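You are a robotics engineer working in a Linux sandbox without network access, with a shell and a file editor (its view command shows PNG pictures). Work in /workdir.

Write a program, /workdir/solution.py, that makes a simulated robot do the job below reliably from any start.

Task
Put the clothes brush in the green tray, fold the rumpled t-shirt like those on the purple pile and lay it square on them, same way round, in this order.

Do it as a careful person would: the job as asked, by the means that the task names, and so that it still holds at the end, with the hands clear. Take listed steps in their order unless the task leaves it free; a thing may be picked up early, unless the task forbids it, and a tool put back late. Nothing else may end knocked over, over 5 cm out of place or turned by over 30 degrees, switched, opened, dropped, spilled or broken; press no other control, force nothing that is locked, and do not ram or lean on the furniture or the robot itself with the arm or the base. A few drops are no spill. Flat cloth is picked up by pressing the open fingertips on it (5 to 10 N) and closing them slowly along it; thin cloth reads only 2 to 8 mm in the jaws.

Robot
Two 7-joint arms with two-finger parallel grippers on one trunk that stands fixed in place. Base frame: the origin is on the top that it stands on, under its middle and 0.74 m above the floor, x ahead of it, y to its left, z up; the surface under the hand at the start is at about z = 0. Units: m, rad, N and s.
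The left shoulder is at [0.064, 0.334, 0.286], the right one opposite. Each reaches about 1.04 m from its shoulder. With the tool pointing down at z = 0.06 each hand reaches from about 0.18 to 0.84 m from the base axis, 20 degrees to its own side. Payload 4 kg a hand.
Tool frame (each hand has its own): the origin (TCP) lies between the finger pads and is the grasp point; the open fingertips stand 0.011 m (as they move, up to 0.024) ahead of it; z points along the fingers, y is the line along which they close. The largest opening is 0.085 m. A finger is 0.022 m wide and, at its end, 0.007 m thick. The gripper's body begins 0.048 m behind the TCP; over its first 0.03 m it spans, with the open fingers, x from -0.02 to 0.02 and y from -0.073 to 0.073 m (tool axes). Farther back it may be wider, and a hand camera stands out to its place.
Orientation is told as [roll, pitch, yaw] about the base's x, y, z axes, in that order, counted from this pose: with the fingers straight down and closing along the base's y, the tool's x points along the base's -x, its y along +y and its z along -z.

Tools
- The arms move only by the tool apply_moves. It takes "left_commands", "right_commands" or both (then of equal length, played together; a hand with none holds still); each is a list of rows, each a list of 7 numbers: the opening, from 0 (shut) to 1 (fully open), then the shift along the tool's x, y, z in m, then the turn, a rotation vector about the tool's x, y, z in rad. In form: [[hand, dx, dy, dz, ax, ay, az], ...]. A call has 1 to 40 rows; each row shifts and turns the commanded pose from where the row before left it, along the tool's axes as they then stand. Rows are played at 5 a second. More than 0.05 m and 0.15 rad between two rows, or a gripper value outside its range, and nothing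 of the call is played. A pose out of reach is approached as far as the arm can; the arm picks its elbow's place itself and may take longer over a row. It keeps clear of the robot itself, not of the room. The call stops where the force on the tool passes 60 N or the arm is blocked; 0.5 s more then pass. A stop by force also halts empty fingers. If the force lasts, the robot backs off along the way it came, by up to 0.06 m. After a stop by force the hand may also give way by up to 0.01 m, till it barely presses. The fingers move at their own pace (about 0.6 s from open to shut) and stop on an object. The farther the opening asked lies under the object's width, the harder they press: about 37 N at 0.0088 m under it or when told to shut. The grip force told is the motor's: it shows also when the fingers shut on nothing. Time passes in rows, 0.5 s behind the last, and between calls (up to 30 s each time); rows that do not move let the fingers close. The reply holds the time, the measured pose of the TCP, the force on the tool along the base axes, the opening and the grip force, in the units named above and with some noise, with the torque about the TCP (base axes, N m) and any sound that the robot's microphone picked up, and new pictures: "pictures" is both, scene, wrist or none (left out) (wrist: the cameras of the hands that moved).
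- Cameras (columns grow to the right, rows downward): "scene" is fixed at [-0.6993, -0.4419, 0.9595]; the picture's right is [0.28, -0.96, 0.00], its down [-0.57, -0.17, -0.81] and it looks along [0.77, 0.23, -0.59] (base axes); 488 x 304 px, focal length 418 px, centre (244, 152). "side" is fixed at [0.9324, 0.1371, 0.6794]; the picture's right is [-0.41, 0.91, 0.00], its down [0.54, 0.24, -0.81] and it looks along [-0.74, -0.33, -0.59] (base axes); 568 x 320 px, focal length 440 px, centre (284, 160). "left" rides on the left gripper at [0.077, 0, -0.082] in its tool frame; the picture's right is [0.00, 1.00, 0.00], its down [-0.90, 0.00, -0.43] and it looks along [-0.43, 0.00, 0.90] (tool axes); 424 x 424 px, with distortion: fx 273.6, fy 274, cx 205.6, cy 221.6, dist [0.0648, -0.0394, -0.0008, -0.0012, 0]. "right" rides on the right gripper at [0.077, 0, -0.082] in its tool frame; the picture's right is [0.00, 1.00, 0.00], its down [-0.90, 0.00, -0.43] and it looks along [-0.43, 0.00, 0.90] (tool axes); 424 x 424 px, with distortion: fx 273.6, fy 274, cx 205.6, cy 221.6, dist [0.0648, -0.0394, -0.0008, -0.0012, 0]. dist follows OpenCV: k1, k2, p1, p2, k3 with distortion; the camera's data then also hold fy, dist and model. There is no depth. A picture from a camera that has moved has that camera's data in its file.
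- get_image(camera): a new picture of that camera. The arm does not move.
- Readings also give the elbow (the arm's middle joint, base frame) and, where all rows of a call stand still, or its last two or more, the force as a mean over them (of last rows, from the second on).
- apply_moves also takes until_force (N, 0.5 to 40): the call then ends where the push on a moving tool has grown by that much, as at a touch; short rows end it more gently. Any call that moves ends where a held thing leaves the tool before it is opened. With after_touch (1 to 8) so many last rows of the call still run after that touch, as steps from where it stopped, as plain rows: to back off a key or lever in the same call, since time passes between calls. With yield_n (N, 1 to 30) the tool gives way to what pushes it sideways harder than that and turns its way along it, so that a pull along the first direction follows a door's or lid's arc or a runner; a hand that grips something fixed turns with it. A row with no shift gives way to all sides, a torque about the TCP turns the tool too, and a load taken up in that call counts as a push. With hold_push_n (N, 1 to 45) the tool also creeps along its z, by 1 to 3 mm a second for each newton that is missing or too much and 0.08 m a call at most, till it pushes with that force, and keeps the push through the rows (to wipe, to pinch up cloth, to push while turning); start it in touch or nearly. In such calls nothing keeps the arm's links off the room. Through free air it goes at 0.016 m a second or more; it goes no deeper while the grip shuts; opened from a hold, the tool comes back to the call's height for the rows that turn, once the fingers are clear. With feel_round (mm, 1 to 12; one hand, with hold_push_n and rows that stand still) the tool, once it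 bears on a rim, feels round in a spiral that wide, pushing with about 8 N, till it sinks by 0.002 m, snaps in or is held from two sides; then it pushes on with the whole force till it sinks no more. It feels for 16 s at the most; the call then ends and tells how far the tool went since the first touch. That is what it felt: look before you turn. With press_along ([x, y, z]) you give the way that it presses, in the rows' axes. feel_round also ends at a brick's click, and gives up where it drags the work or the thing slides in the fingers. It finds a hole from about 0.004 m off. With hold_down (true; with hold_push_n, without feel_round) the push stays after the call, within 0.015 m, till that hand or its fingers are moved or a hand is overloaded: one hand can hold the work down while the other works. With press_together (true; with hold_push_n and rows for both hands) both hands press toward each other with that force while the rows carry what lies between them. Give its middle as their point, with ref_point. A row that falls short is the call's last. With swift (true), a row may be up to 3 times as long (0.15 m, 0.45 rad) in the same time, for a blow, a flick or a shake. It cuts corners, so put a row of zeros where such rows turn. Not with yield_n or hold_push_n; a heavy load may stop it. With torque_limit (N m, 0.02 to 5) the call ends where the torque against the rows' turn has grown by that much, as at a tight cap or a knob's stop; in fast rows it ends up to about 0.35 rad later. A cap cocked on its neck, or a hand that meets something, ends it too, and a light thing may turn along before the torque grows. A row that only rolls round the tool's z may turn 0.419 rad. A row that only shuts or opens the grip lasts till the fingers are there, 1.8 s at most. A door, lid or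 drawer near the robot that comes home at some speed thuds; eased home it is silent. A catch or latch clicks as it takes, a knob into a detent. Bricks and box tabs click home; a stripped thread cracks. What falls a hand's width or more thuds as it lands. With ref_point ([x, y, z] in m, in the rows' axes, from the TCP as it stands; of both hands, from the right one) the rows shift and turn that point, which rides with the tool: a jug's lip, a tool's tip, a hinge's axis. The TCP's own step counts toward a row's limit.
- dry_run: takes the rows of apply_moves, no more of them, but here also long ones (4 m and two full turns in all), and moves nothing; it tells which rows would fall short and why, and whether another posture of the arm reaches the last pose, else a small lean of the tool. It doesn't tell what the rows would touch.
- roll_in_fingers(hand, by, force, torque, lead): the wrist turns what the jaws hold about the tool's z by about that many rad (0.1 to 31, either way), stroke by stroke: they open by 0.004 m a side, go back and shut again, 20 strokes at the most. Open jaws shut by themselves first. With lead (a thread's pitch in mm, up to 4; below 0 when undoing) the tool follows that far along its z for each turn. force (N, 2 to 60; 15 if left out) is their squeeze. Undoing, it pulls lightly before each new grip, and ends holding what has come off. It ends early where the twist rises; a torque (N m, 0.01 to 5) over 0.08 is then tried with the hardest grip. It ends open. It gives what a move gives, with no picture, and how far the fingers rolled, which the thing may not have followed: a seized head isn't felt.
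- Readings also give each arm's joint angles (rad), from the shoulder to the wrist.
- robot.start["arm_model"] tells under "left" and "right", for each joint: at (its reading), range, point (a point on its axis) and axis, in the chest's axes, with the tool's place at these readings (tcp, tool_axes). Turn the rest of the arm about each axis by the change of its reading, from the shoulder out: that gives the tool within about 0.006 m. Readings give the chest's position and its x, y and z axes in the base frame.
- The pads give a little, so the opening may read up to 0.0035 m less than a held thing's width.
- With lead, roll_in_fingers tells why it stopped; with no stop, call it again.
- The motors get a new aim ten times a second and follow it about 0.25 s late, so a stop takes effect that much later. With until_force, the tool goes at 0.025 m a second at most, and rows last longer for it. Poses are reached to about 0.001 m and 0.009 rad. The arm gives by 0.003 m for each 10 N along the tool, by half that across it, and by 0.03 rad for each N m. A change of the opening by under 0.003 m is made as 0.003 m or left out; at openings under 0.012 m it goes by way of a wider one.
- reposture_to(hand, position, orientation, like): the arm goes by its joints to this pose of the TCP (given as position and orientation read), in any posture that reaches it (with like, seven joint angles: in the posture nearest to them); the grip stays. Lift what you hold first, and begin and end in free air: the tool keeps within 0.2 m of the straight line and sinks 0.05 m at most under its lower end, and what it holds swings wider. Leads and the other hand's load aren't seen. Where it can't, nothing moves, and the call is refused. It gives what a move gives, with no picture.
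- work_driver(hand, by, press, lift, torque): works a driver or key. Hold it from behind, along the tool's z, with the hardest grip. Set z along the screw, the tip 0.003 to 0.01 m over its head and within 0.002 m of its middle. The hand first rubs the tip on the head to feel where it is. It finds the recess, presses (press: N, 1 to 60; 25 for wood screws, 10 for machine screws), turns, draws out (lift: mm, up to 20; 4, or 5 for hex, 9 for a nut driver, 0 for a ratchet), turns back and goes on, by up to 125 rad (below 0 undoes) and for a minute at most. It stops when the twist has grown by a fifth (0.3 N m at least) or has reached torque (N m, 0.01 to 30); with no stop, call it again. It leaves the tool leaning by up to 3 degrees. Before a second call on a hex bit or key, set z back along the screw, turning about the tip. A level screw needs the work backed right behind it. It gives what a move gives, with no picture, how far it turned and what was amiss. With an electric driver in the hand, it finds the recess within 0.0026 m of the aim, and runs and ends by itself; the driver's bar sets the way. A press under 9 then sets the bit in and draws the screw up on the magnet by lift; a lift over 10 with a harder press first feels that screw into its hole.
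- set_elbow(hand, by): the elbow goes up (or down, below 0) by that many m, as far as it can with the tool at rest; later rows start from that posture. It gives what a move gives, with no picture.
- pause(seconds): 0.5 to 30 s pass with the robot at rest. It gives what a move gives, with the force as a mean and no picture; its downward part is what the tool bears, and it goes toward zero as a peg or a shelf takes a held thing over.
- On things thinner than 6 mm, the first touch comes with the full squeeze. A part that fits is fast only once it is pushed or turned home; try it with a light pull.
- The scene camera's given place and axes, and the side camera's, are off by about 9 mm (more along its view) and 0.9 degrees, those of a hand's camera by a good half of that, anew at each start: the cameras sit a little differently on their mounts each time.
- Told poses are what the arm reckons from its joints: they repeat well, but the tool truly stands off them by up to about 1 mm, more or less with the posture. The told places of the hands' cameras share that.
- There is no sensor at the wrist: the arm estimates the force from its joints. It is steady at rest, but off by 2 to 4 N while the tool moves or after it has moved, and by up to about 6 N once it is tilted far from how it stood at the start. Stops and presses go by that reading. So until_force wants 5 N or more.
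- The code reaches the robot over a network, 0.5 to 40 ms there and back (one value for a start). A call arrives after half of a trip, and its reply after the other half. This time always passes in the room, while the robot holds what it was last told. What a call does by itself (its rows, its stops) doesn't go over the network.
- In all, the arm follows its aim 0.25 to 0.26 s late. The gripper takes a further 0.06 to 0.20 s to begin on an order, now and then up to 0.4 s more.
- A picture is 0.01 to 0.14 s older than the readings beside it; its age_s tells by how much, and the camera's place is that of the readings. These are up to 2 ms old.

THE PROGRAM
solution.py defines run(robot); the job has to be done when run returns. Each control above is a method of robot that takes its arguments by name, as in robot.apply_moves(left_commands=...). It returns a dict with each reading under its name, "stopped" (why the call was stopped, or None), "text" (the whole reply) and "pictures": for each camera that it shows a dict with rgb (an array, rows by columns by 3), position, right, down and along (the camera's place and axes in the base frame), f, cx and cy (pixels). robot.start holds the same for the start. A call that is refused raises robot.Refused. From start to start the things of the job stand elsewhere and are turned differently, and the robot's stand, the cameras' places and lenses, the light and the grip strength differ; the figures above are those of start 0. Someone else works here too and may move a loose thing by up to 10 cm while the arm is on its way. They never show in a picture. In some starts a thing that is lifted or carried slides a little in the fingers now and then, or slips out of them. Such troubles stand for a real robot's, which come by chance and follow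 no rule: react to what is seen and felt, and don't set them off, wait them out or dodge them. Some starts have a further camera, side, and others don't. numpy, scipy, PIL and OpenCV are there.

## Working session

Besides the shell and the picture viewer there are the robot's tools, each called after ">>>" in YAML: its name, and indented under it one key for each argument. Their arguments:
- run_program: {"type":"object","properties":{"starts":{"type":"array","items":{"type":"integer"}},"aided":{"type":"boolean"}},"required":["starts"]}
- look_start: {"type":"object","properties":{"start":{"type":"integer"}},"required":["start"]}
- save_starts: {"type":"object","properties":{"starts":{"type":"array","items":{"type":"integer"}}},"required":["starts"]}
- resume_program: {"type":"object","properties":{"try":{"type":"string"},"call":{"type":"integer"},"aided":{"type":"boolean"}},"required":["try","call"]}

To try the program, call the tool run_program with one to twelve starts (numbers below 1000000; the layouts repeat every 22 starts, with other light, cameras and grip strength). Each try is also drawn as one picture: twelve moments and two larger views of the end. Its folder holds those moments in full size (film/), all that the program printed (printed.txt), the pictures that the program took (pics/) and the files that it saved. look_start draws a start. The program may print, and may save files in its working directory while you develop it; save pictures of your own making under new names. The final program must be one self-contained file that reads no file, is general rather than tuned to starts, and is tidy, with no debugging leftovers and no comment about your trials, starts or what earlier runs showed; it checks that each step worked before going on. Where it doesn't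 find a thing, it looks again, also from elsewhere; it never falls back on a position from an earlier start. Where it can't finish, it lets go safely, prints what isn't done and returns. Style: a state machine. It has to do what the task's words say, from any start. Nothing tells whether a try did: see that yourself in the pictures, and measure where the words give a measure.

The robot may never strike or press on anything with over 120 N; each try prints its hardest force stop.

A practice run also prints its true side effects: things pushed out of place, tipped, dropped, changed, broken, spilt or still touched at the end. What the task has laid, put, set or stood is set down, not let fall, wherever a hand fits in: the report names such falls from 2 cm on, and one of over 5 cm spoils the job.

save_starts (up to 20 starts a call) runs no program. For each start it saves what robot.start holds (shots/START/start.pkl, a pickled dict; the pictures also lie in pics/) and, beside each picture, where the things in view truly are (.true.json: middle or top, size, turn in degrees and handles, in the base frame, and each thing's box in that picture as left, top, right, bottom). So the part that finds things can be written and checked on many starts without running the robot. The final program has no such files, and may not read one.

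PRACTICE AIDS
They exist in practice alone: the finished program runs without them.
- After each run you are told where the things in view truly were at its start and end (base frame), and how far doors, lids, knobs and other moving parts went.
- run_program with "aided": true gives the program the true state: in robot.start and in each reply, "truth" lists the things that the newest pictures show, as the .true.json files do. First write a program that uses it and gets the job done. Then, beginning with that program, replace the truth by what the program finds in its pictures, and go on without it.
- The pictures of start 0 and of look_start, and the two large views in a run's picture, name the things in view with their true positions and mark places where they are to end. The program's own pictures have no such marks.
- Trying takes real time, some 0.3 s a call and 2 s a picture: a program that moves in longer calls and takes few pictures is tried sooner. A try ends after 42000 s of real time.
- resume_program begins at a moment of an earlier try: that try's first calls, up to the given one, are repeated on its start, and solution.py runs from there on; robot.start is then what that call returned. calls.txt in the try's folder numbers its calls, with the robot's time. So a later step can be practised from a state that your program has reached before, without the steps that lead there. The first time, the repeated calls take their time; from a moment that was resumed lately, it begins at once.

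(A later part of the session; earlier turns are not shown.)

```bash
cd /workdir && cat dev/src/30_sight.py dev/src/40_shirt.py
```

```text
# ----------------------------------------------------------------------------- seeing

UNSEEN, TABLE, FLOOR, PURPLE, GREEN, WOOD, ELSE = range(7)
PILE_HEIGHT, TRAY_HEIGHT, BRUSH_HEIGHT, FURNITURE_HEIGHT = 0.062, 0.025, 0.034, 0.13
PILE_LENGTH, PILE_WIDTH = 0.229, 0.189
# A folded shirt from above, collar towards +x.
PILE_OUTLINE = np.array([-0.114 - 0.094j, 0.094 - 0.094j, 0.114 - 0.052j, 0.1, 0.114 + 0.052j, 0.094 + 0.094j,
                         -0.114 + 0.094j])
FREE_ROWS = 250  # the fingers cover the hand cameras' pictures below this row


def colours(rgb):
    """Warmth, greenness and brightness; the first two do not depend on the exposure."""
    red, green, blue = np.moveaxis(cv2.GaussianBlur(np.float32(rgb), (0, 0), 1.0) + 4, -1, 0)
    return np.log(red / blue), np.log(green * green / (red * blue)), (red + green + blue) / 3


def table_colour(pictures):
    """Warmth and greenness of the table, the least warm of the large bright surfaces."""
    warmth, greenness, brightness = np.concatenate([colours(p["rgb"][:FREE_ROWS]) for p in pictures], 1)
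    bright = (brightness > 0.6 * np.percentile(brightness, 90)) & (np.abs(greenness) < 0.4) & (warmth > -0.3)
    table = bright & (np.abs(warmth - np.percentile(warmth[bright], 10)) < 0.08)
    return np.median(warmth[table]), np.median(greenness[table])


class View:
    """A hand camera's picture, with each pixel sorted by what it shows."""

    def __init__(self, picture, robot_balls, finger_width, white, squint=0j):
        self.picture, self.position = picture, np.asarray(picture["position"])
        axes = np.array([picture["right"], picture["down"], picture["along"]])
        self.axes = Rotation.from_rotvec([squint.imag, squint.real, 0]).as_matrix().T @ axes
        warmth, greenness, brightness = colours(picture["rgb"])
        warmth, greenness = warmth - white[0], greenness - white[1]
        neutral = (np.abs(warmth) < 0.2) & (np.abs(greenness) < 0.2)
        self.light = brightness / (np.percentile(brightness[neutral], 90) if neutral.any() else 128)
        self.labels = np.select(
            [neutral & (self.light > 0.35),
             (greenness < -0.55) & (np.abs(warmth) < 0.45),
             greenness > 0.7,
             (warmth > 0.25) & (warmth < 0.76) & (np.abs(greenness - 0.1) < 0.2) & (self.light > 0.25),
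             (warmth > 0.7) & (greenness > -0.1) & (self.light > 0.35)],
            [TABLE, PURPLE, GREEN, FLOOR, WOOD], ELSE).astype(np.uint8)
        self.hide_robot(robot_balls, finger_width)

    def hide_robot(self, balls, finger_width):
        self.labels[-14:] = UNSEEN
        if finger_width > 0.08:
            self.labels[FREE_ROWS:, :118] = self.labels[FREE_ROWS:, 292:] = UNSEEN
        else:
            self.labels[FREE_ROWS - 10:] = UNSEEN
        for first, second in zip(balls[:-1], balls[1:]):
            for ball in np.linspace(first, second, 4) if np.linalg.norm(first - second) < 0.13 else [first]:
                offset = self.axes @ (ball[:3] - self.position)
                if offset[2] > 0.08 and np.hypot(*offset[:2]) < 1.3 * offset[2]:
                    radius = self.picture["f"] * (ball[3] + 0.008) * np.linalg.norm(offset) / offset[2] ** 2
                    cv2.circle(self.labels, [int(v) for v in self.pixels(ball[:3])], int(radius), UNSEEN, -1)

    def pixels(self, positions):
        offset = (positions - self.position) @ self.axes.T
        x, y = np.clip(np.moveaxis(offset[..., :2] / np.maximum(offset[..., 2:], 1e-3), -1, 0), -1.3, 1.3)
        k1, k2, p1, p2, k3 = self.picture.get("dist", np.zeros(5))
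        r2 = x * x + y * y
        gain = 1 + r2 * (k1 + r2 * (k2 + r2 * k3))
        x, y = x * gain + 2 * p1 * x * y + p2 * (r2 + 2 * x * x), y * gain + p1 * (r2 + 2 * y * y) + 2 * p2 * x * y
        return (np.float32(x * self.picture["f"] + self.picture["cx"]),
                np.float32(y * self.picture.get("fy", self.picture["f"]) + self.picture["cy"]))

    def from_above(self, height=0.0, image=None):
        """The labels (or another image of the picture's size) on the grid, at this height."""
        blend = cv2.INTER_NEAREST if image is None else cv2.INTER_LINEAR
        return cv2.remap(self.labels if image is None else image, *self.pixels(xyz(GRID, height)), blend)

    def shadow(self, box, height):
        """The cells that a box of this height covers or hides."""
        eye = flat(self.position)
        top = eye + (box.corners(0.012) - eye) * self.position[2] / (self.position[2] - height)
        return drawn(hull(np.append(box.corners(0.012), top)))


def merged(views, height=0.0):
    """Labels on the grid, each from the first view that sees the cell."""
    labels = np.zeros(GRID.shape, np.uint8)
    for view in views:
        labels = np.where(labels == UNSEEN, view.from_above(height), labels)
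    return labels


def solid(mask, gap=0.014):
    """A mask with its print, holes and specks removed."""
    return opened(ndimage.binary_fill_holes(closed(ndimage.binary_opening(mask), gap)), 0.004)


def squint_between(first, second):
    """A camera's error of aim, from two views straight down from one point with different yaw."""
    common = (np.abs(GRID - flat(first.position)) < 0.36)
    images = []
    for view in (first, second):
        common &= outside(view.from_above() == UNSEEN) > 0.04
        light = np.log(view.light)
        images.append(view.from_above(image=light - cv2.GaussianBlur(light, (0, 0), 8)))
    try:
        match, warp = cv2.findTransformECC(images[1], images[0], np.eye(2, 3, dtype=np.float32),
                                           cv2.MOTION_TRANSLATION, (3, 60, 1e-5), np.uint8(common), 5)
    except cv2.error:
        return 0j
    shift = CELL * complex(warp[1, 2], warp[0, 2])
    squint = shift / (first.position[2] * (flat(second.axes[0]) - flat(first.axes[0])))
    return squint if match > 0.6 and abs(squint) < 0.035 else 0j


def camera_pose(point, height, yaw, pitch=0.0):
    """The tool's pose that puts its camera there, looking down with the picture's top towards `yaw`."""
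    axes = tool_axes(yaw, (CAMERA_PITCH + pitch) * np.exp(1j * np.asarray(yaw)))
    return xyz(point, height) - axes @ CAMERA_IN_TOOL, axes


class Eyes:
    """Takes the hand cameras to where they see what is asked for."""

    def __init__(self, robot, arms):
        self.robot, self.arms = robot, arms
        self.white, self.squint = {}, dict.fromkeys(HANDS, 0j)

    def shoot(self, hand):
        balls = np.vstack([body(hand, self.arms.joints(hand))[:9], body(OTHER[hand], self.arms.joints(OTHER[hand])),
                           MAST_BALLS])
        return self.robot.get_image(camera=hand)["pictures"][hand], balls, self.arms.width(hand)

    def view(self, hand):
        return View(*self.shoot(hand), self.white[hand], self.squint[hand])

    def survey(self, distance=0.3):
        """Views all round both arms. The first two also tell each camera's colours and aim."""
        shots = {hand: [] for hand in HANDS}
        for swings, yaw in (((0.2, 0.2), 0.55), ((0.2, 0.2), -0.55), ((1.1, -0.4), 0), ((1.1, -1.1), 0),
                            ((-0.4, 1.1), 0), ((-1.1, 1.1), 0)):
            goals = {}
            for hand, swing, side in zip(HANDS, swings, (1, -1)):
                goals[hand] = camera_pose(BASE[hand] + distance * np.exp(1j * side * swing), 0.64,
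                                          side * (swing + yaw))
            self.arms.travel(goals)
            for hand in HANDS:
                shots[hand].append(self.shoot(hand))
        for hand in HANDS:
            self.white[hand] = table_colour([shot[0] for shot in shots[hand]])
            self.squint[hand] = squint_between(*[View(*shot, self.white[hand]) for shot in shots[hand][:2]])
        return [View(*shot, self.white[hand], self.squint[hand]) for hand in HANDS for shot in shots[hand]]

    def look(self, points, height=0.66, unlike=()):
        """One view that shows as many of the points as can be, from elsewhere than the views `unlike`."""
        points = np.atleast_1d(points)
        points = points[::len(points) // 80 + 1]
        distance, swing, yaw, pitch = (values.ravel() for values in np.meshgrid(
            np.arange(0.18, 0.8, 0.05), np.arange(-1.5, 1.55, 0.15), [-0.5, 0, 0.5], [-0.15, 0, 0.2]))
        options = []
        for hand in HANDS:
            eye = BASE[hand] + distance * np.exp(1j * swing)
            positions, axes = camera_pose(eye, height, swing + yaw, pitch)
            joints, strain = posture(hand, positions, axes)
            rays = (xyz(points, 0) - xyz(eye, height)[:, None]) @ axes @ turn_about(1, -CAMERA_PITCH)
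            up, side = rays[..., 0] / rays[..., 2], np.abs(rays[..., 1] / rays[..., 2])
            missed = np.minimum(ramp(up, 0.55, 0.8) + ramp(up, 0.08, -0.1) + ramp(side, 0.5, 0.74), 1).mean(1)
            behind = np.minimum(ramp(off_segment(BASE[OTHER[hand]], eye[:, None], points), 0.12, 0.05), 1).mean(1)
            cost = 6 * (missed + behind) + 2 * strain + np.abs(points.mean() - eye) / height
            for view in unlike:
                cost += 3 * (np.abs(flat(view.position) - eye) < 0.12)
            balls = body(hand, joints, Arms.ELBOW_SLACK)
            room = np.minimum(self.arms.site.gap(balls),
                              gap_between(balls, body(OTHER[hand], posture(OTHER[hand], *parked(OTHER[hand]))[0])))
            best = np.argmin(cost + 99 * (room < 0.04))
            options.append((cost[best] + 4 * self.arms.holds(hand), hand, positions[best], axes[best]))
        _, hand, position, axes = min(options, key=lambda option: option[0])
        self.arms.travel({hand: (position, axes)})
        return self.view(hand)


def find_tray(views, within):
    """The green tray's rim, or None."""
    labels = merged(views, TRAY_HEIGHT - 0.004)
    for patch in patches(solid(labels == GREEN, 0.03) & within, 0.015):
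        box = Box.around(patch)
        if 0.18 < box.length < 0.26 and 0.11 < box.width < 0.18:
            return box
    return None


def find_brush(views, within, height):
    """The brush's wooden back, taken to be at this height; or None."""
    for patch in patches(opened(merged(views, height) == WOOD, 0.006) & within, 0.0015):
        box = Box.around(patch)
        if 0.115 < box.length < 0.19 and box.width < 0.075:
            return box
    return None


def find_pile(views, near, search=0.12):
    """The pile near a point, with `along` towards its collar, and how ill the outline fits."""
    top, foot = merged(views, PILE_HEIGHT - 0.006), merged(views, 0.01)
    purple = solid(np.isin(top, (PURPLE, WOOD))) & solid(np.isin(foot, (PURPLE, WOOD, UNSEEN)))
    distance, seen = outside(purple), outside(top == UNSEEN) > 0.012
    outline = spaced(PILE_OUTLINE, 48)

    def misfit(params):
        place = params[:, :1] + 1j * params[:, 1:2]
        edge, inner = (place + np.exp(1j * params[:, 2:]) * outline * scale for scale in (1, 0.6))
        return (np.where(at(seen, edge), np.minimum(np.abs(at(distance, edge)), 0.014), 0.007).mean(1)
                + 0.03 * (at(seen, inner) & ~at(purple, inner)).mean(1))

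    guesses = np.random.default_rng(0).uniform(-1, 1, (4000, 3)) * [search, search, np.pi] + [near.real, near.imag, 0]
    (x, y, angle), cost = minimise(misfit, guesses, [0.012, 0.012, 0.12], keep=10)
    pile = Box(complex(x, y), np.exp(1j * angle), PILE_LENGTH, PILE_WIDTH)
    emblem = pile.mask(-0.015) & np.isin(top, (TABLE, ELSE))
    if area(emblem) > 3e-4 and dot(pile.along, GRID[emblem].mean() - pile.centre) > 0.01:
        pile.along = -pile.along
    return pile, cost


class Site:
    """The table top and what stands on it."""

    def __init__(self):
        self.surface = np.zeros(GRID.shape, bool)
        self.obstacles = [(np.zeros(GRID.shape), FURNITURE_HEIGHT)]
        self.pile = self.tray = self.room = self.ease = None

    def chart(self, views):
        """Find the table top, and the furniture on and around it."""
        labels = np.array([view.from_above() for view in views])
        seen = (labels != UNSEEN).sum(0)

        def mostly(*kinds):
            return np.isin(labels, kinds).sum(0) > 0.5 * seen

        things = solid(np.isin(labels, (PURPLE, GREEN)).sum(0) > 0.25 * seen, 0.035)
        robot = np.min([np.abs(GRID - point) for point in (0, *BASE.values())], 0) < 0.1
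        tops = patches(opened(closed(mostly(TABLE) | things | robot, 0.015), 0.03), 0.2)
        bare = opened(mostly(TABLE), 0.015) & (tops[0] if tops else False)
        if area(bare) < 0.1:
            raise Setback("the table was not found")
        extent = drawn(hull(GRID[bare]))
        self.surface = tops[0] & extent
        furniture = opened(~self.surface & ~(mostly(FLOOR, TABLE) & ~extent), 0.008)
        self.obstacles = [(outside(furniture), FURNITURE_HEIGHT)]

    def within(self, margin=0.03):
        return outside(self.surface) < margin

    def arrange(self, pile, tray):
        """Note where the pile and the tray stand, and so where cloth may lie and hands may work."""
        self.pile, self.tray = pile, tray
        furniture, off_pile, off_tray = self.obstacles[0][0], outside(pile.mask(0.006)), outside(tray.mask())
        self.obstacles[1:] = [(off_pile, PILE_HEIGHT), (off_tray, BRUSH_HEIGHT + 0.004)]
        edge = -outside(self.surface)
        self.room = np.min([edge + 0.015, furniture, off_pile, off_tray,
                            *(np.abs(GRID - point) - 0.055 for point in (0, *BASE.values()))], 0)
        cramped = (ramp(furniture, 0.11, 0.06) + ramp(off_pile, 0.06, 0.025) + ramp(off_tray, 0.05, 0.02)
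                   + ramp(edge, 0.045, 0.015))
        self.ease = {}
        for hand, base in BASE.items():
            reach = np.abs(GRID - base)
            self.ease[hand] = np.minimum(9, cramped + ramp(reach, 0.66, 0.85) + ramp(reach, 0.28, 0.16)
                                         + ramp(off_segment(0, base, GRID), 0.18, 0.115)
                                         + ramp(off_segment(BASE[OTHER[hand]], base, GRID), 0.2, 0.13))

    def gap(self, balls):
        """The least room between an arm (without its fixed column) and the site."""
        balls = balls[..., 4:, :]
        gaps = [np.hypot(np.maximum(at(distance, flat(balls)), 0), np.maximum(balls[..., 2] - height, 0))
                - balls[..., 3] for distance, height in self.obstacles]
        return np.minimum(np.min(gaps, (0, -1)), gap_between(balls, MAST_BALLS))


# ----------------------------------------------------------------------------- the shirt

# The spread shirt in its own plane: x across, y from the hem to the collar.
HEM, ARMPIT, CUFF, SLEEVE, NECK, THROAT = 0.152, 0.152 + 0.24j, 0.195 + 0.227j, 0.245 + 0.305j, 0.052 + 0.42j, 0.403j
HALF_OUTLINE = np.array([HEM, ARMPIT, CUFF, SLEEVE, NECK])
OUTLINE = np.concatenate([HALF_OUTLINE, [THROAT], -np.conj(HALF_OUTLINE[::-1])])
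OFF_SHIRT = outside(drawn(OUTLINE))
MIDDLE = 0.22j
EMBLEM = Box(0.285j, 1j, 0.08, 0.125)
# Where the shirt is taken hold of: a point of its outline, and the way in from there.
HOLDS = {"hem": (HEM, unit(-1 + 1j)), "sleeve": (SLEEVE, unit(-1 - 0.22j)),
         "shoulder": (0.13 + 0.3735j, unit(-0.51 - 0.86j))}
INSET = 0.02


def sided(own, side):
    return own if side > 0 else -np.conj(own)


def hold_point(name, side):
    point, inward = HOLDS[name]
    return sided(point + INSET * inward, side)


@dataclass
class Lie:
    """How the shirt lies: placed at `origin`, turned by `turn`, and flat but for one crease.

    What would be to the right of the line through `crease` along `ridge` is folded over to its left.
    The fields may be arrays, to try many lies at once.
    """
    origin: complex
    turn: complex
    crease: complex = -9j
    ridge: complex = 1

    def spread(self, own):
        return self.origin + self.turn * own

    def own(self, point):
        return (point - self.origin) / self.turn

    def depth(self, point):
        return cross(self.ridge, point - self.crease)

    def across(self, point):
        return mirror(point, self.crease, self.ridge)

    def place(self, own):
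        point = self.spread(own)
        return np.where(self.depth(point) < 0, self.across(point), point)

    def layers(self, point):
        """The signed distances of a point from the unfolded part and from the flap."""
        return at(OFF_SHIRT, self.own(point)), at(OFF_SHIRT, self.own(self.across(point)))

    def off(self, point):
        return np.maximum(np.minimum(*self.layers(point)), -self.depth(point))


def fit_lie(mask, creased, near=None):
    """The lie that best explains a silhouette (among those `near` a given one), and its misfit in metres."""
    distance, contour = outside(mask), border(mask)
    edge, outline, middle = spaced(contour, 64), spaced(OUTLINE, 56), GRID[mask].mean()
    rng = np.random.default_rng(0)

    def lies(params):
        x, y, angle, offset, slant = np.moveaxis(params[..., None], -2, 0)
        turn, ridge = np.exp(1j * angle), np.exp(1j * slant)
        return Lie(x + 1j * y - turn * MIDDLE, turn, middle - 1j * ridge * offset, ridge)

    def misfit(params):
        lie = lies(params)
        return (np.clip(at(distance, lie.place(outline)), 0, 0.04).mean(1)
                + np.minimum(np.abs(lie.off(edge)), 0.04).mean(1))

    creases = [(9.0, 0.0)]
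    if creased:
        ring = flat(cv2.approxPolyDP(np.float32(xyz(hull(contour), 0)[:, :2]), 0.01, True)[:, 0])
        sides = np.roll(ring, -1) - ring
        creases = [(cross(unit(sides[k]), middle - ring[k]), np.angle(sides[k]))
                   for k in np.argsort(-np.abs(sides))[:7] if abs(sides[k]) > 0.07]
    centre, angle, scatter = middle, 0.0, [0.12, 0.12, np.pi, 0, 0]
    if near:
        creases = [(near.depth(middle), np.angle(near.ridge))]
        centre, angle, scatter = near.spread(MIDDLE), np.angle(near.turn), [0.04, 0.04, 0.2, 0.03, 0.15]
    fits = [minimise(misfit, rng.uniform(-1, 1, (4000, 5)) * scatter + [centre.real, centre.imag, angle, *crease],
                     [0.02, 0.02, 0.12, 0.006, 0.03]) for crease in creases]
    params, cost = min(fits, key=lambda fit: fit[1])
    return Lie(*(complex(value[0]) for value in vars(lies(params)).values())), cost


@dataclass
class Grip:
    """A place to pinch, the best direction for the jaws to close in, and how much that matters."""
    point: complex
    closing: complex
    fussy: float = 1.0


class Cloth:
    """The shirt as last seen."""

    def __init__(self, mask, emblem):
        self.mask, self.emblem, self.points = mask, emblem, GRID[mask]
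        self.middle = self.points.mean()

    def extreme(self, points, outward):
        reach = dot(outward, points)
        return points[reach > reach.max() - 0.005].mean() + 0.003 * outward

    def tip_grip(self, tip, inset):
        inward = unit(self.points[np.abs(self.points - tip) < 0.05].mean() - tip)
        return Grip(tip + inset * inward, 1j * inward, 0.6)

    def tips(self):
        """The corners that stick out."""
        found = []
        for outward in np.exp(1j * np.arange(0, 2 * np.pi, 0.13)):
            tip = self.extreme(self.points, outward)
            bulk = np.mean(at(self.mask, tip + 0.04 * np.exp(1j * np.arange(0, 2 * np.pi, 0.1))))
            found.append((bulk, tip))
        tips = []
        for bulk, tip in sorted(found, key=lambda entry: entry[0]):
            if (bulk < 0.42 or len(tips) < 2) and at(self.mask, self.tip_grip(tip, 0.012).point) \
                    and all(abs(tip - other) > 0.05 for other in tips):
                tips.append(tip)
        return tips

    def hold_grip(self, lie, name, side):
        """The grip on a named part, or None if the part is missing or shares its place with another."""
        own, inward = (sided(value, side) for value in HOLDS[name])
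        point, inner = complex(lie.place(own)), complex(lie.place(own + 0.01 * inward))
        near = self.points[np.abs(self.points - point) < 0.05]
        if len(near) < 30:
            return None
        if lie.depth(point) < 0.05:
            tip = self.extreme(near, lie.ridge * np.sign(dot(lie.ridge, point - self.middle)))
            return self.tip_grip(tip, INSET) if abs(tip - point) < 0.042 and name != "shoulder" else None
        if max(lie.layers(point + INSET * unit(inner - point))) < 0.02:
            return None
        outward = unit(point - inner)
        if name == "shoulder":
            near = near[np.abs(cross(outward, near - point)) < 0.012]
        tip = self.extreme(near, outward) if len(near) else np.inf
        if abs(tip - point) > 0.035:
            return None
        return Grip(tip - INSET * outward, outward if name == "shoulder" else 1j * outward)

    def face(self, lie):
        """1 if the unfolded part lies with its print up, -1 if down, 0 if that can't be told."""
        printed = GRID[self.emblem]
        near_emblem = EMBLEM.mask(0.025)
        up, down = (at(near_emblem, lie.own(points)).sum() * CELL ** 2 for points in (printed, lie.across(printed)))
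        if max(up, down) > 4e-4:
            return 1 if up > down else -1
        own = GRID[EMBLEM.mask()]
        bare = np.maximum(*lie.layers(lie.place(own))) > 0.015
        if bare.mean() < 0.3:
            return 0
        return -1 if np.median(lie.depth(lie.spread(own[bare]))) > 0 else 1
```

```bash
cd /workdir && cat dev/src/50_plans.py
```

```text
# ----------------------------------------------------------------------------- planning

PINCH_HEIGHT = 0.023  # of the TCP, with the fingertips on flat cloth
LAY_HEIGHT = 0.032
HOVER = 0.11
DRAG = 0.07  # cloth that is laid down is pulled this much farther, to smooth it
HALF_WIDTH = 0.088  # the side folds run this far from the shirt's middle line
STACK_INSET, STACK_SHORT, STACK_HEIGHT = 0.018, 0.0, 0.04
PINCH_OPENING, CLOSING_ROWS = 0.042, 5
UNFIT = 50.0


@dataclass
class Plan:
    """For each hand, the yaw and lean of its pinch and the track that it then follows."""
    cost: float = UNFIT
    wrists: dict = None
    tracks: dict = None


def cheapest(plans):
    return min([Plan(), *plans], key=lambda plan: plan.cost)


def wrist_options(site, hand, grip, track, count):
    """The best ways for one hand to make a pinch and follow a track: costs, yaws, leans and bodies."""
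    yaw, tilt = (values.ravel() for values in np.meshgrid(
        np.angle(grip.closing) + np.arange(24) * np.pi / 12, np.arange(-4, 5) * 0.15))
    lean = tilt * np.exp(1j * yaw)
    cost = grip.fussy * np.cos(yaw - np.angle(grip.closing)) ** 2 + 2.5 * tilt ** 2 + 0.2 * np.abs(tilt)
    joints, strain = posture(hand, track[0, :3] + [[0, 0, 0], [0, 0, HOVER]], tool_axes(yaw, lean)[:, None])
    cost += 0.7 * strain.max(1) + UNFIT * (strain.max(1) > 1.2)
    cost += ramp(site.gap(body(hand, joints)).min(1), 0.025, 0.006)
    best = np.argsort(cost)[:30]
    cost, yaw, lean = cost[best], yaw[best], lean[best]
    joints, strain = posture(hand, *track_poses(hand, track, yaw[:, None], lean[:, None]))
    balls = body(hand, joints, Arms.ELBOW_SLACK)
    gap = site.gap(balls).min(1)
    cost += 0.5 * strain.max(1) + ramp(gap, 0.02, 0.003)
    cost += UNFIT * ((strain.max(1) > 1.3) | (gap < 0) | (np.abs(np.diff(joints, axis=1)).max((1, 2)) > 1.5))
    best = np.argsort(cost)[:count]
    return cost[best], yaw[best], lean[best], balls[best]


def make_plan(site, grips, tracks, cost=0.0):
    """Choose the wrists for {hand: grip} and {hand: track}, so that the arms keep clear of everything."""
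    options = {hand: wrist_options(site, hand, grips[hand], tracks[hand], 5) for hand in grips}
    for hand in set(HANDS) - set(grips):
        options[hand] = np.zeros(1), None, None, body(hand, posture(hand, *parked(hand))[0], Arms.ELBOW_SLACK)[None, None]
    left, right = options["left"], options["right"]
    if left[0][0] + right[0][0] >= UNFIT:
        return Plan()
    gap = gap_between(left[3][:, None], right[3][None]).min(-1)
    costs = left[0][:, None] + right[0] + ramp(gap, 0.05, 0.01) + UNFIT * (gap < 0)
    picks = dict(zip(HANDS, np.unravel_index(costs.argmin(), costs.shape)))
    wrists = {hand: (options[hand][1][picks[hand]], options[hand][2][picks[hand]]) for hand in grips}
    return Plan(cost + costs.min(), wrists, tracks)


def crowding(left, right):
    """The cost of the arms' nearness, with the hands above these points."""
    apart = np.minimum(off_segment(left, BASE["right"], right), off_segment(right, BASE["left"], left))
    crossed = ((cross(left - BASE["left"], BASE["right"] - BASE["left"])
                * cross(left - BASE["left"], right - BASE["left"]) < 0)
               & (cross(right - BASE["right"], BASE["left"] - BASE["right"])
                  * cross(right - BASE["right"], left - BASE["right"]) < 0))
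    return ramp(apart, 0.22, 0.135) + 9 * crossed


def two_hands(site, *stops):
    """The cost of two hands working at these pairs of points in turn, whichever way round."""
    def way_round(pairs):
        return np.max([at(site.ease["left"], left) + at(site.ease["right"], right) + crowding(left, right)
                       for left, right in pairs], 0)
    return np.minimum(way_round(stops), way_round([pair[::-1] for pair in stops]))


def one_hand(site, *stops):
    """The cost of either hand working at these points in turn."""
    return np.min([np.max([at(site.ease[hand], point) for point in stops], 0) for hand in HANDS], 0)


def aloft(hand, point):
    reach = np.abs(point - BASE[hand])
    return (ramp(reach, 0.78, 0.93) + ramp(reach, 0.24, 0.13) + ramp(off_segment(0, BASE[hand], point), 0.2, 0.12)
            + ramp(off_segment(BASE[OTHER[hand]], BASE[hand], point), 0.26, 0.16))


def lay_tracks(grips, middle, span, top, end, back, line):
    """Lift the cloth until it hangs, carry it over, and pull it down along the table to `end`."""
    points = [grips[hand].point for hand in HANDS if hand in grips]
    centre, first_line = np.mean(points), points[0] - points[-1]
    start, finish = np.angle(first_line / 1j), np.angle(line / 1j)
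    keys = [(centre, PINCH_HEIGHT, start, abs(first_line)), ((centre + middle) / 2, top, start, span),
            (end + back * (top - LAY_HEIGHT + DRAG), top, finish, span),
            (end + back * DRAG, LAY_HEIGHT + 0.012, finish, span), (end, LAY_HEIGHT, finish, span)]
    x, y, height, angle, width = through([(point.real, point.imag, *rest) for point, *rest in keys]).T
    tracks = {}
    for hand in grips:
        point = x + 1j * y + np.sign(BASE[hand].imag) * 0.5j * width * np.exp(1j * angle)
        turn = angle if len(grips) == 2 else np.unwrap(np.angle(point - BASE[hand]))
        tracks[hand] = np.column_stack([xyz(point, height), turn])
    return tracks


def plan_lay(site, grips, middle, span, shape, outlook, sides=(1, -1), tries=6):
    """Plan where to lay cloth that hangs from these grips.

    `shape` has points of the laid cloth: x from the right hand to the left one, y behind them.
    `outlook(place, side)` is the cost of the work to come, if `place` takes such points to the table;
    `side` is 1 where that leaves them unmirrored.
    """
    top = shape.imag.max() + 0.07
    end, back, side = (values.ravel() for values in np.meshgrid(
        GRID[::4, ::4][site.room[::4, ::4] > 0.02], np.exp(1j * np.arange(40) * np.pi / 20), sides))
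    line = back / (1j * side)
    ends = {hand: end + np.sign(BASE[hand].imag) * line * span / 2 for hand in grips}
    cost = 0.6 * sum(at(site.ease[hand], ends[hand]) for hand in grips)
    keep = cost < 3
    ends, (end, back, side, line, cost) = {hand: ends[hand][keep] for hand in ends}, (
        values[keep] for values in (end, back, side, line, cost))
    highs = {hand: ends[hand] + back * (top - LAY_HEIGHT + DRAG) for hand in grips}
    cost += 0.6 * sum(aloft(hand, highs[hand]) for hand in grips)
    if len(grips) == 2:
        cost += 0.6 * (crowding(ends["left"], ends["right"]) + crowding(highs["left"], highs["right"]))
    keep = cost < 4
    end, back, side, line, cost = (values[keep] for values in (end, back, side, line, cost))

    def place(points):
        return end + np.multiply.outer(np.real(points), line) + np.multiply.outer(np.imag(points), back)

    for shift, weight in ((0, 1.0), (1j * (DRAG - 0.02), 0.4)):
        cramped = np.minimum(ramp(at(site.room, place(shape + shift)), 0.035, 0.0), 12)
        cost += weight * (0.5 * cramped.max(0) + 3 * cramped.mean(0))
    keep = np.argsort(cost)[:5000]
    end, back, side, line, cost = (values[keep] for values in (end, back, side, line, cost))
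    cost += outlook(place, side)
    plans = []
    while len(plans) < tries and len(cost) and cost.min() < cheapest(plans).cost:
        k = cost.argmin()
        plans.append(make_plan(site, grips, lay_tracks(grips, middle, span, top, end[k], back[k], line[k]), cost[k]))
        cost[(np.abs(end - end[k]) < 0.05) & (np.abs(back - back[k]) < 0.3) & (side == side[k])] = np.inf
    return cheapest(plans)


def assignments(site, first, second):
    """The ways for the two hands to share two grips, as the index of the left hand's grip."""
    return [k for k, (left, right) in enumerate(((first, second), (second, first)))
            if at(site.ease["left"], left.point) + at(site.ease["right"], right.point)
            + crowding(left.point, right.point) < 6]


def plan_draw_out(site, cloth, grip):
    """Lift the shirt by one point and lay it out as a strip."""
    def outlook(place, side):
        return np.mean([two_hands(site, (place(0.02j), place(1j * length))) for length in (0.42, 0.5)], 0)

    strip = spaced(np.array([0, 0.08 + 0.2j, 0.06 + 0.38j, 0.52j, -0.06 + 0.38j, -0.08 + 0.2j]), 24)
    return cheapest(plan_lay(site, {hand: grip}, cloth.middle, 0.0, strip, outlook, sides=(1,))
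                    for hand in HANDS if at(site.ease[hand], grip.point) < 6)


def plan_open_strip(site, cloth, ends):
    """Lift a strip by both ends, so that it unrolls, and lay it out."""
    def outlook(place, side):
        return np.mean([np.minimum(two_hands(site, (place(0.24 * way), place(0.07 * way + 0.27j))),
                                   1 + two_hands(site, (place(-0.24 * way), place(0.07 * way + 0.27j))))
                        for way in (1, -1)], 0)

    sail = spaced(np.array([0.25, 0.2 + 0.18j, 0.08 + 0.3j, -0.08 + 0.3j, -0.2 + 0.18j, -0.25]), 30)
    span = abs(ends[0].point - ends[1].point)
    return cheapest(plan_lay(site, {"left": ends[k], "right": ends[1 - k]}, cloth.middle, span,
                             np.append(sail, 0.55 * sail + 0.05j), outlook)
                    for k in assignments(site, *ends))


# Pairs of holds that spread the shirt, and the cost of how well they do.
SPREADING = [(("hem", 1), ("hem", -1), 0.0), (("shoulder", 1), ("shoulder", -1), 0.6),
             (("hem", 1), ("sleeve", 1), 0.8), (("hem", -1), ("sleeve", -1), 0.8),
             (("sleeve", 1), ("sleeve", -1), 1.0)]


def side_fold_stops(side):
    """Where, on the spread shirt, the hands take one side and where they put it."""
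    taken = np.array([hold_point("hem", side), hold_point("sleeve", side)])
    return taken, mirror(taken, side * HALF_WIDTH, 1j)


def folding_cost(site, spread):
    """The cost of folding a shirt whose own points `spread` takes to the table."""
    sides = sum(two_hands(site, *(tuple(spread(points)) for points in side_fold_stops(side))) for side in (1, -1))
    return sides + one_hand(site, spread(0.02j), spread(0.38j)) + one_hand(site, spread(0.22j))


def plan_spread(site, cloth, lie, first, second, face):
    """Lift the shirt by two named parts and lay it out, if possible face down and handy for folding."""
    grips = [cloth.hold_grip(lie, *hold) for hold in (first, second)]
    plans = []
    for k in assignments(site, *grips) if all(grips) else []:
        left, right = (hold_point(*hold) for hold in ((first, second), (second, first))[k])
        own_side = np.sign(cross(left - right, MIDDLE - right))

        def hanging(own):
            point = (own - (left + right) / 2) / unit(left - right)
            return point.real + 1j * np.abs(point.imag)

        def outlook(place, side):
            def spread(own):
                return place(hanging(own))
            again = np.min([extra + two_hands(site, (spread(hold_point(*a)), spread(hold_point(*b))))
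                            for a, b, extra in SPREADING], 0)
            if first[0] == second[0] == "sleeve":
                return 3 + again
            face_down = (1 - face * side * own_side) / 2
            return face_down * folding_cost(site, spread) + (1 - face_down) * 4 + (1 - 0.7 * face_down) * again

        outline = spaced(OUTLINE, 36)
        shape = hanging(np.concatenate([OUTLINE, outline, MIDDLE + 0.55 * (outline[::2] - MIDDLE)]))
        plans.append(plan_lay(site, {"left": grips[k], "right": grips[1 - k]}, cloth.middle, abs(left - right),
                              shape, outlook))
    return cheapest(plans)


def fold_track(start, finish, rise, end_height):
    """An arch from one point of the table to another."""
    angle = np.linspace(0, np.pi, 13)
    share = (1 - np.cos(angle)) / 2
    height = PINCH_HEIGHT + share * (end_height - PINCH_HEIGHT) + rise * np.sin(angle)
    return np.column_stack([xyz(start + share * (finish - start), height), 0 * angle])


def plan_fold(site, grips, targets, end_height):
    """Turn one or two grips over to their targets."""
    tracks = [fold_track(grip.point, target, min(0.35 * abs(target - grip.point), 0.08), end_height)
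              for grip, target in zip(grips, targets)]
    ways = [HANDS, HANDS[::-1]] if len(grips) == 2 else [[hand] for hand in HANDS]
    return cheapest(make_plan(site, dict(zip(hands, grips)), dict(zip(hands, tracks))) for hands in ways)


def plan_stack(site, packet, pile, flip=True):
    """Take the folded shirt by the middle of its fold, and lay it on the pile collar first."""
    grip = Grip(packet.centre - packet.along * (packet.length / 2 - STACK_INSET), packet.along, 3.0)
    end = pile.centre - pile.along * (packet.length / 2 - STACK_INSET - STACK_SHORT)
    low = PILE_HEIGHT + STACK_HEIGHT
    plans = []
    for laps in (-1, 0, 1):
        turn = np.angle(pile.along / packet.along * (-1 if flip else 1)) + 2 * np.pi * laps
        keys = [(grip.point, PINCH_HEIGHT, 0), (grip.point + 0.14 * packet.along, 0.17, 0),
                (grip.point + 0.18 * packet.along, low + 0.26, 0), (end + 0.24 * pile.along, low + 0.26, turn),
                (end + 0.23 * pile.along, low + 0.21, turn), (end + 0.09 * pile.along, low + 0.085, turn),
                (end + 0.015 * pile.along, low + 0.012, turn), (end, low, turn)]
        track = through([(point.real, point.imag, *rest) for point, *rest in keys])
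        plans += [make_plan(site, {hand: grip}, {hand: track}) for hand in HANDS if abs(turn) < 5]
    return cheapest(plans)


def brush_poses(hand, point, height, yaw, tilt):
    """Poses for a grip on the level brush, and above it: their strain, and the arm's body."""
    axes = tool_axes(yaw, tilt * np.exp(1j * yaw))
    joints, strain = posture(hand, xyz(point, np.array([height, 0.24])), axes[..., None, :, :])
    return axes, strain.max(-1), body(hand, joints)


def plan_into_tray(site, hand, tilt):
    """The cost and the tool's axes for setting the brush down in the tray."""
    askew = np.array([0, 0, 0.2, 0.2, -0.2, -0.2])
    axes, strain, balls = brush_poses(hand, site.tray.centre, BRUSH_HEIGHT,
                                      np.angle(site.tray.along) + askew + np.pi * np.arange(6), tilt)
    cost = strain + 2 * np.abs(askew) + ramp(gap_between(balls[..., 4:, :], MAST_BALLS).min(-1), 0.05, 0.01)
    cost += UNFIT * (strain > 1.3)
    return cost.min(), axes[cost.argmin()]


def plan_brush(site, brush, height):
    """The hand, tilt and tool axes for taking the brush, such that it can go on into the tray."""
    options = []
    for hand in HANDS:
        for tilt in np.arange(-6, 7) * 0.1:
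            axes, strain, balls = brush_poses(hand, brush.centre, height,
                                              np.angle(brush.along) + np.array([0, np.pi]), tilt)
            cost = strain + tilt ** 2 + ramp(site.gap(balls[..., :-2, :]).min(-1), 0.02, 0.003) + UNFIT * (strain > 1.3)
            options.append((cost.min() + min(plan_into_tray(site, hand, tilt)[0], 20), hand, tilt, axes[cost.argmin()]))
    cost, *choice = min(options, key=lambda option: option[0])
    if cost >= UNFIT:
        raise Setback("the brush is out of reach")
    return choice
```

```bash
cd /workdir && cat dev/src/60_job.py
```

```text
# ----------------------------------------------------------------------------- the job

class Job:
    """The state machine. Each state is a method that does its step and returns the next state."""

    MAX_SETBACKS, MAX_PINCHES = 14, 32

    def __init__(self, robot):
        self.site = Site()
        self.arms = Arms(robot, self.site)
        self.eyes = Eyes(robot, self.arms)
        self.to_do = ["put the brush in the green tray", "fold the t-shirt", "lay it on the pile"]
        self.fallback = self.survey
        self.surveys = self.setbacks = self.pinches = 0
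        self.brush = self.brush_hand = self.brush_tilt = None
        self.expected = None  # points where the shirt should be
        self.held_at = []  # where the hands last let go of it
        self.cloth = self.lie = self.packet = None
        self.sides_to_fold, self.spreads = [], []

    def run(self):
        state = self.survey
        while state and self.setbacks <= self.MAX_SETBACKS and self.pinches <= self.MAX_PINCHES:
            try:
                state = state()
            except Setback as setback:
                print(f"{state.__name__}: {setback}")
                self.setbacks += 1
                self.let_go()
                state = self.fallback
        self.let_go()
        try:
            self.arms.travel({})
        except Setback as setback:
            print(f"The arms stay where they are: {setback}")
        print("Not done: " + "; ".join(self.to_do) if self.to_do else "Done.")

    # ------------------------------------------------------------------------- finding things

    def survey(self):
        """Look all round, and find the table and the things on it."""
        self.fallback = self.survey
        views = self.eyes.survey((0.3, 0.37, 0.25)[self.surveys % 3])
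        self.surveys += 1
        self.site.chart(views)
        within = self.site.within()
        tray, self.brush = find_tray(views, within), find_brush(views, within, PILE_HEIGHT)
        if tray is None or self.brush is None:
            raise Setback("the tray or the brush was not found")
        near = self.brush.centre if self.site.pile is None else self.site.pile.centre
        pile, misfit = find_pile(sorted(views, key=lambda view: abs(flat(view.position) - near)), near)
        if misfit > 0.011:
            raise Setback("the pile was not found")
        self.site.arrange(pile, tray)
        shirt, _ = self.shirt_in(views)
        self.expected = GRID[self.site.room > 0] if shirt is None else GRID[shirt]
        return self.take_brush if len(self.to_do) == 3 else self.inspect

    def follow_moves(self, view):
        """Note it if this view shows the pile or the tray in a new place."""
        pile, tray = self.site.pile, self.site.tray
        labels = view.from_above(PILE_HEIGHT)
        if np.mean(labels[pile.mask(-0.015)] == TABLE) > 0.15 and np.mean(labels[pile.mask(0.03)] == UNSEEN) < 0.2:
            moved, misfit = find_pile([view], pile.centre)
            pile = moved if misfit < 0.009 else pile
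        tray = find_tray([view], self.site.within()) or tray
        if abs(pile.centre - self.site.pile.centre) + abs(tray.centre - self.site.tray.centre) > 0.012:
            self.site.arrange(pile, tray)

    def shirt_in(self, views):
        """The shirt's silhouette in these views (or None), and the labels that it was cut from."""
        labels = np.zeros(GRID.shape, np.uint8)
        for view in views:
            seen = np.where(view.shadow(self.site.pile, PILE_HEIGHT), UNSEEN, view.from_above(0.004))
            labels = np.where(labels == UNSEEN, seen, labels)
        found = patches(solid((labels == PURPLE) & self.site.within(0.012)), 0.012)
        return (found[0] if found else None), labels

    def see_shirt(self):
        """Look until the whole shirt has been seen."""
        views, wanted = [], self.expected
        never_seen = self.site.room < 0.012
        for _ in range(3):
            views.append(self.eyes.look(wanted, unlike=views))
            self.follow_moves(views[-1])
            shirt, labels = self.shirt_in(views)
            blind = (labels == UNSEEN) & ~never_seen & (True if shirt is None else outside(shirt) < 0.012)
            if area(blind) < 2e-4:
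                break
            wanted = GRID[blind]
        if shirt is None:
            self.fallback = self.survey
            raise Setback("the shirt was not found")
        self.cloth = Cloth(shirt, (outside(shirt) < -0.012) & np.isin(labels, (TABLE, ELSE)))
        self.expected = self.cloth.points
        return self.cloth

    def check_beneath(self, hand, mask, kinds, height, around):
        """Before going down: make sure that a thing is still where it was, and nothing else has come."""
        labels = self.eyes.view(hand).from_above(height)
        near, distance = (np.abs(GRID - around) < 0.09) & (labels != UNSEEN), outside(mask)
        inside, beside = near & (distance < -0.008), near & (distance > 0.02) & (self.site.room > 0.03)
        if np.isin(labels[inside], (TABLE, FLOOR)).sum() > 0.4 * inside.sum() + 10 \
                or np.isin(labels[beside], kinds).sum() > 0.25 * beside.sum() + 20:
            raise Setback("something has been moved")

    # ------------------------------------------------------------------------- the brush

    def see_brush(self):
        """The brush from close by, and the height of its back."""
        views = []
        for height in (0.46, 0.66):
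            views.insert(0, self.eyes.look(self.brush.corners(0.03 * height / 0.2), height, unlike=views))
            self.follow_moves(views[0])
            for top in (PILE_HEIGHT + BRUSH_HEIGHT, BRUSH_HEIGHT):
                brush = find_brush(views, self.site.within(), top)
                if brush and (top == BRUSH_HEIGHT or at(self.site.pile.mask(), brush.centre)):
                    self.brush = brush
                    return brush, top
        self.fallback = self.survey
        raise Setback("the brush was not found")

    def brush_in_tray(self):
        return at(self.site.tray.mask(-0.002), self.brush.corners(-0.004)).all()

    def take_brush(self):
        self.fallback = self.take_brush
        brush, top = self.see_brush()
        if self.brush_in_tray():
            return self.check_brush
        height = top - 0.009
        hand, self.brush_tilt, axes = plan_brush(self.site, brush, height)
        self.brush_hand = hand
        self.arms.travel({hand: (xyz(brush.centre, height + 0.1), axes)}, 0.072)
        seen = self.eyes.view(hand).from_above(top)
        if np.mean(seen[brush.mask(-0.008) & (seen != UNSEEN)] == WOOD) < 0.85:
            raise Setback("the brush has been moved")
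        self.arms.follow(self.arms.straight({hand: [0, 0, -0.06]}, 0.03))
        self.arms.play(self.arms.straight({hand: [0, 0, -0.04]}, 0.02), until_force=8)
        self.arms.set_fingers([hand], 0.022)
        self.arms.follow(self.arms.straight({hand: [0, 0, 0.24 - height]}))
        if not 0.028 < self.arms.width(hand) < 0.052:
            raise Setback("the brush is not in the fingers")
        return self.place_brush

    def place_brush(self):
        hand = self.brush_hand
        for _ in range(3):
            tray = self.site.tray
            cost, axes = plan_into_tray(self.site, hand, self.brush_tilt)
            if cost >= UNFIT:
                raise Setback("the tray is out of reach")
            self.arms.travel({hand: (xyz(tray.centre, 0.24), axes)})
            self.brush = replace(self.brush, centre=tray.centre)
            self.arms.follow(self.arms.straight({hand: [0, 0, -0.1]}))
            labels = self.eyes.view(hand).from_above(TRAY_HEIGHT / 2)
            if area((labels == GREEN) & ~tray.mask(0.018) & tray.mask(0.15)) < 5e-4 \
                    and area((labels == TABLE) & tray.mask(-0.018)) < 5e-4:
                break
            self.arms.rise([hand], 0.24)
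            self.follow_moves(self.eyes.look(tray.corners(0.1)))
        else:
            raise Setback("the tray was not found under the brush")
        self.arms.follow(self.arms.straight({hand: [0, 0, -0.08]}, 0.025))
        self.arms.play(self.arms.straight({hand: [0, 0, -0.038]}, 0.02), until_force=5)
        self.arms.set_fingers([hand], 0.062)
        self.arms.rise([hand])
        return self.check_brush

    def check_brush(self):
        self.see_brush()
        if not self.brush_in_tray():
            raise Setback("the brush is not in the tray")
        self.to_do = self.to_do[-2:]
        return self.inspect

    # ------------------------------------------------------------------------- handling cloth

    def pinch(self, plan, thick=False):
        """Go to a plan's first points, press the fingertips on the cloth there, and close them."""
        if plan.cost >= UNFIT:
            raise Setback("the shirt cannot be reached for this step")
        self.pinches += 1
        hovers, drops = {}, {}
        for hand, (yaw, lean) in plan.wrists.items():
            tips = 0.021 * np.cos(abs(lean)) + 0.011 * np.sin(abs(lean)) + 0.002
            hovers[hand] = xyz(flat(plan.tracks[hand][0]), tips + HOVER), tool_axes(yaw, lean)
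        self.arms.travel(hovers, PINCH_OPENING)
        for hand in hovers:
            self.check_beneath(hand, self.cloth.mask, (PURPLE, GREEN), 0.02 if thick else 0.005, flat(hovers[hand][0]))
        last = 0.04 if thick else 0.018
        fast, slow = (self.arms.straight(dict.fromkeys(hovers, [0, 0, -way]), rows=rows)
                      for way, rows in ((HOVER - last, 3), (last, 2)))
        if thick:
            self.arms.follow(fast)
            self.arms.play(self.arms.straight(dict.fromkeys(hovers, [0, 0, -last]), rows=2), until_force=8)
        else:
            self.arms.follow({hand: (np.vstack([fast[hand][0], slow[hand][0] - [0, 0, HOVER - last]]),
                                     fast[hand][1] + slow[hand][1]) for hand in hovers})
        self.arms.follow(self.arms.straight(dict.fromkeys(hovers, [0, 0, 0.002]), rows=CLOSING_ROWS),
                         dict.fromkeys(hovers, np.linspace(PINCH_OPENING, 0, CLOSING_ROWS + 1)[1:]))
        self.check_grip(hovers)

    def check_grip(self, hands):
        if not all(self.arms.holds(hand) for hand in hands):
            raise Setback("the cloth is not in the fingers")

    def carry(self, tracks, step):
        self.arms.trace(tracks, step)
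        self.check_grip(tracks)

    def release(self, hands):
        self.held_at = [flat(self.arms.pose[hand][0]) for hand in hands]
        self.arms.set_fingers(hands, PINCH_OPENING)
        self.arms.rise(hands)

    def lay(self, plan, thick=False, stretch=0.0):
        """Carry out a plan of plan_lay; two hands first pull the cloth taut, by `stretch` at most."""
        self.pinch(plan, thick)
        tracks = {hand: track.copy() for hand, track in plan.tracks.items()}
        first = next(iter(tracks.values()))
        top = first[:, 2].argmax()
        self.expected = np.linspace(*(np.mean([flat(track[k]) for track in tracks.values()]) for k in (2 * top, -1)), 9)[2:]
        if len(tracks) == 2:
            line = flat(tracks["left"] - tracks["right"])
            self.expected = np.add.outer(self.expected, [-0.22 * unit(line[-1]), 0, 0.22 * unit(line[-1])]).ravel()
            self.widen(tracks, -0.02 * np.minimum(np.arange(len(line)) / top, 1))
            self.carry({hand: track[:top + 1] for hand, track in tracks.items()}, 0.07)
            pull = xyz(unit(line[top]) * (0.02 + stretch) / 2, 0)
            self.arms.play(self.arms.straight({"left": pull, "right": -pull}, 0.01), until_force=5)
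            self.check_grip(tracks)
            gained = abs(flat(self.arms.pose["left"][0] - self.arms.pose["right"][0])) - abs(line[top]) + 0.02
            self.widen(tracks, gained - 0.006)
        else:
            self.carry({hand: track[:top + 1] for hand, track in tracks.items()}, 0.08)
        self.carry({hand: track[top:] for hand, track in tracks.items()}, 0.055)
        self.release(list(tracks))

    @staticmethod
    def widen(tracks, by):
        shift = xyz(unit(flat(tracks["left"] - tracks["right"])) * by / 2, 0)
        tracks["left"][:, :3] += shift
        tracks["right"][:, :3] -= shift

    def let_go(self):
        """Set down what the hands hold on a free part of the table, open them and lift them clear."""
        arms = self.arms
        for attempt in (self.lower_load, lambda: arms.set_fingers(HANDS, 0.06), lambda: arms.rise(HANDS)):
            try:
                attempt()
            except Setback as setback:
                print(f"letting go: {setback}")

    def lower_load(self):
        starts = {hand: self.arms.pose[hand][0] for hand in HANDS if self.arms.holds(hand)}
        if not starts or max(start[2] for start in starts.values()) < 0.05:
            return
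        shifts = GRID[::3, ::3] - np.mean([flat(start) for start in starts.values()])
        cost = 3 * np.abs(shifts)
        for hand, start in starts.items():
            cost += at(self.site.ease[hand], flat(start) + shifts) + ramp(at(self.site.room, flat(start) + shifts), 0.13, 0.06)
            if len(starts) == 1:
                cost += crowding(*(flat(start) + shifts if each == hand else flat(self.arms.pose[each][0]) for each in HANDS))
        shift = shifts.ravel()[cost.argmin()]
        self.arms.trace({hand: through([[*start, 0], [*xyz(flat(start), max(start[2], 0.15)), 0],
                                        [*xyz(flat(start) + shift, max(start[2], 0.15)), 0],
                                        [*xyz(flat(start) + shift, 0.07), 0]]) for hand, start in starts.items()}, 0.04)
        self.arms.play(self.arms.straight(dict.fromkeys(starts, [0, 0, -0.04]), 0.02), until_force=6)
        self.held_at = []
        if len(self.to_do) == 3:
            self.brush = replace(self.brush, centre=flat(self.arms.pose[self.brush_hand][0]))

    # ------------------------------------------------------------------------- spreading the shirt

    def inspect(self):
        """See how the shirt lies, and choose what to do with it."""
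        self.fallback = self.inspect
        cloth = self.see_shirt()
        self.lie, misfit = fit_lie(cloth.mask, creased=False)
        if misfit < 0.012 and self.lies_as(self.lie):
            self.sides_to_fold = [1, -1]
            if cloth.face(self.lie) < 0 and all(self.side_plan(side).cost < 12 for side in (1, -1)):
                return self.fold_side
            return self.spread
        creased, creased_misfit = fit_lie(cloth.mask, creased=True)
        if creased_misfit < 0.8 * misfit:
            self.lie, misfit = creased, creased_misfit
        if misfit < 0.016:
            return self.spread
        return self.open_strip if len(self.held_at) == 1 else self.draw_out

    def lies_as(self, lie):
        """Whether no larger part is missing from the silhouette, or sticks out of it."""
        off = lie.off(GRID)
        return area((off < -0.018) & (outside(self.cloth.mask) > 0.008)) < 6e-4 and area(self.cloth.mask & (off > 0.022)) < 3e-4

    def draw_out(self):
        """Lift the shirt by the corner farthest from where it was last held, and lay it out long."""
        cloth, held = self.cloth, self.held_at or [self.cloth.middle]
        plans = []
        for tip in cloth.tips():
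            plan = plan_draw_out(self.site, cloth, cloth.tip_grip(tip, 0.014))
            plans.append(replace(plan, cost=plan.cost + 30 * (0.6 - off_segment(tip, held[0], held[-1]))))
        plan = cheapest(plans)
        if plan.cost >= UNFIT:
            inner = GRID[outside(cloth.mask) < -0.015]
            plan = plan_draw_out(self.site, cloth, Grip(inner[one_hand(self.site, inner).argmin()], 1, 0.0))
        self.lay(plan, thick=True)
        return self.inspect

    def open_strip(self):
        """Take a strip by both its ends, so that it unrolls."""
        tips = self.cloth.tips()
        ends = max(((a, b) for a in tips for b in tips), key=lambda pair: abs(pair[0] - pair[1]))
        if abs(ends[0] - ends[1]) < MIN_STRIP:
            return self.draw_out
        plan = plan_open_strip(self.site, self.cloth, [self.cloth.tip_grip(tip, 0.014) for tip in ends])
        if plan.cost >= UNFIT:
            return self.draw_out
        self.lay(plan, stretch=0.07)
        return self.inspect

    def spread(self):
        """Take the shirt by two known parts, and lay it out flat and face down."""
        face, options = self.cloth.face(self.lie), []
        for first, second, extra in SPREADING:
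            plan = plan_spread(self.site, self.cloth, self.lie, first, second, face)
            kind = first[0], second[0]
            options.append((plan.cost + extra + 0.8 * self.spreads[-3:].count(kind), kind, plan))
        cost, kind, plan = min(options, key=lambda option: option[0])
        if cost >= UNFIT:
            return self.draw_out
        self.spreads.append(kind)
        self.lay(plan, stretch=0.015)
        return self.inspect

    # ------------------------------------------------------------------------- folding

    def side_plan(self, side):
        grips = [self.cloth.hold_grip(self.lie, name, side) for name in ("hem", "sleeve")]
        if not all(grips):
            return Plan()
        targets = [mirror(grip.point, self.lie.spread(side * HALF_WIDTH), 1j * self.lie.turn) for grip in grips]
        return plan_fold(self.site, grips, targets, LAY_HEIGHT)

    def turn_over(self, plan, thick=False):
        self.pinch(plan, thick)
        self.carry(plan.tracks, 0.025)
        self.release(list(plan.tracks))

    def fold_side(self):
        """Fold one side, with its sleeve, on to the back."""
        side = min(self.sides_to_fold, key=lambda side: self.side_plan(side).cost)
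        self.turn_over(self.side_plan(side))
        self.sides_to_fold.remove(side)
        cloth = self.see_shirt()
        if not self.sides_to_fold:
            return self.fold_half
        aim = replace(self.lie, crease=self.lie.spread(side * HALF_WIDTH), ridge=1j * side * self.lie.turn)
        self.lie, misfit = fit_lie(cloth.mask, creased=True, near=aim)
        return self.fold_side

    def measure(self, along):
        """The smallest box round the shirt, with `along` the nearest of its axes to the given one."""
        box = Box.around(self.cloth.mask)
        quarter = int(np.round(np.angle(along / box.along) / (np.pi / 2)))
        length, width = (box.width, box.length) if quarter % 2 else (box.length, box.width)
        return Box(box.centre, box.along * 1j ** quarter, length, width)

    def fold_half(self):
        """Fold the hem up to just below the collar."""
        strip = self.measure(1j * self.lie.turn)
        grip = Grip(strip.centre - strip.along * (strip.length / 2 - HEM_INSET), strip.along, 2.0)
        crease = strip.centre + strip.along * (strip.length / 2 - CHEST_LENGTH)
        self.turn_over(plan_fold(self.site, [grip], [mirror(grip.point, crease, 1j * strip.along)], LAY_HEIGHT + 0.008))
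        self.see_shirt()
        self.packet = self.measure(strip.along)
        self.to_do = self.to_do[-1:]
        return self.stack

    def stack(self):
        """Turn the folded shirt over on to the pile."""
        view = self.eyes.look(self.site.pile.corners(0.03), 0.55)
        pile, misfit = find_pile([view], self.site.pile.centre)
        self.site.arrange(pile, self.site.tray)
        plan = plan_stack(self.site, self.packet, pile)
        self.pinch(plan, thick=True)
        self.carry(plan.tracks, 0.04)
        self.release(list(plan.tracks))
        return self.check_stack

    def check_stack(self):
        self.eyes.look(self.site.pile.corners(0.03), 0.5)
        self.to_do = []
        return None


MIN_STRIP, HEM_INSET, CHEST_LENGTH = 0.42, 0.012, 0.222


def run(robot):
    Job(robot).run()
```

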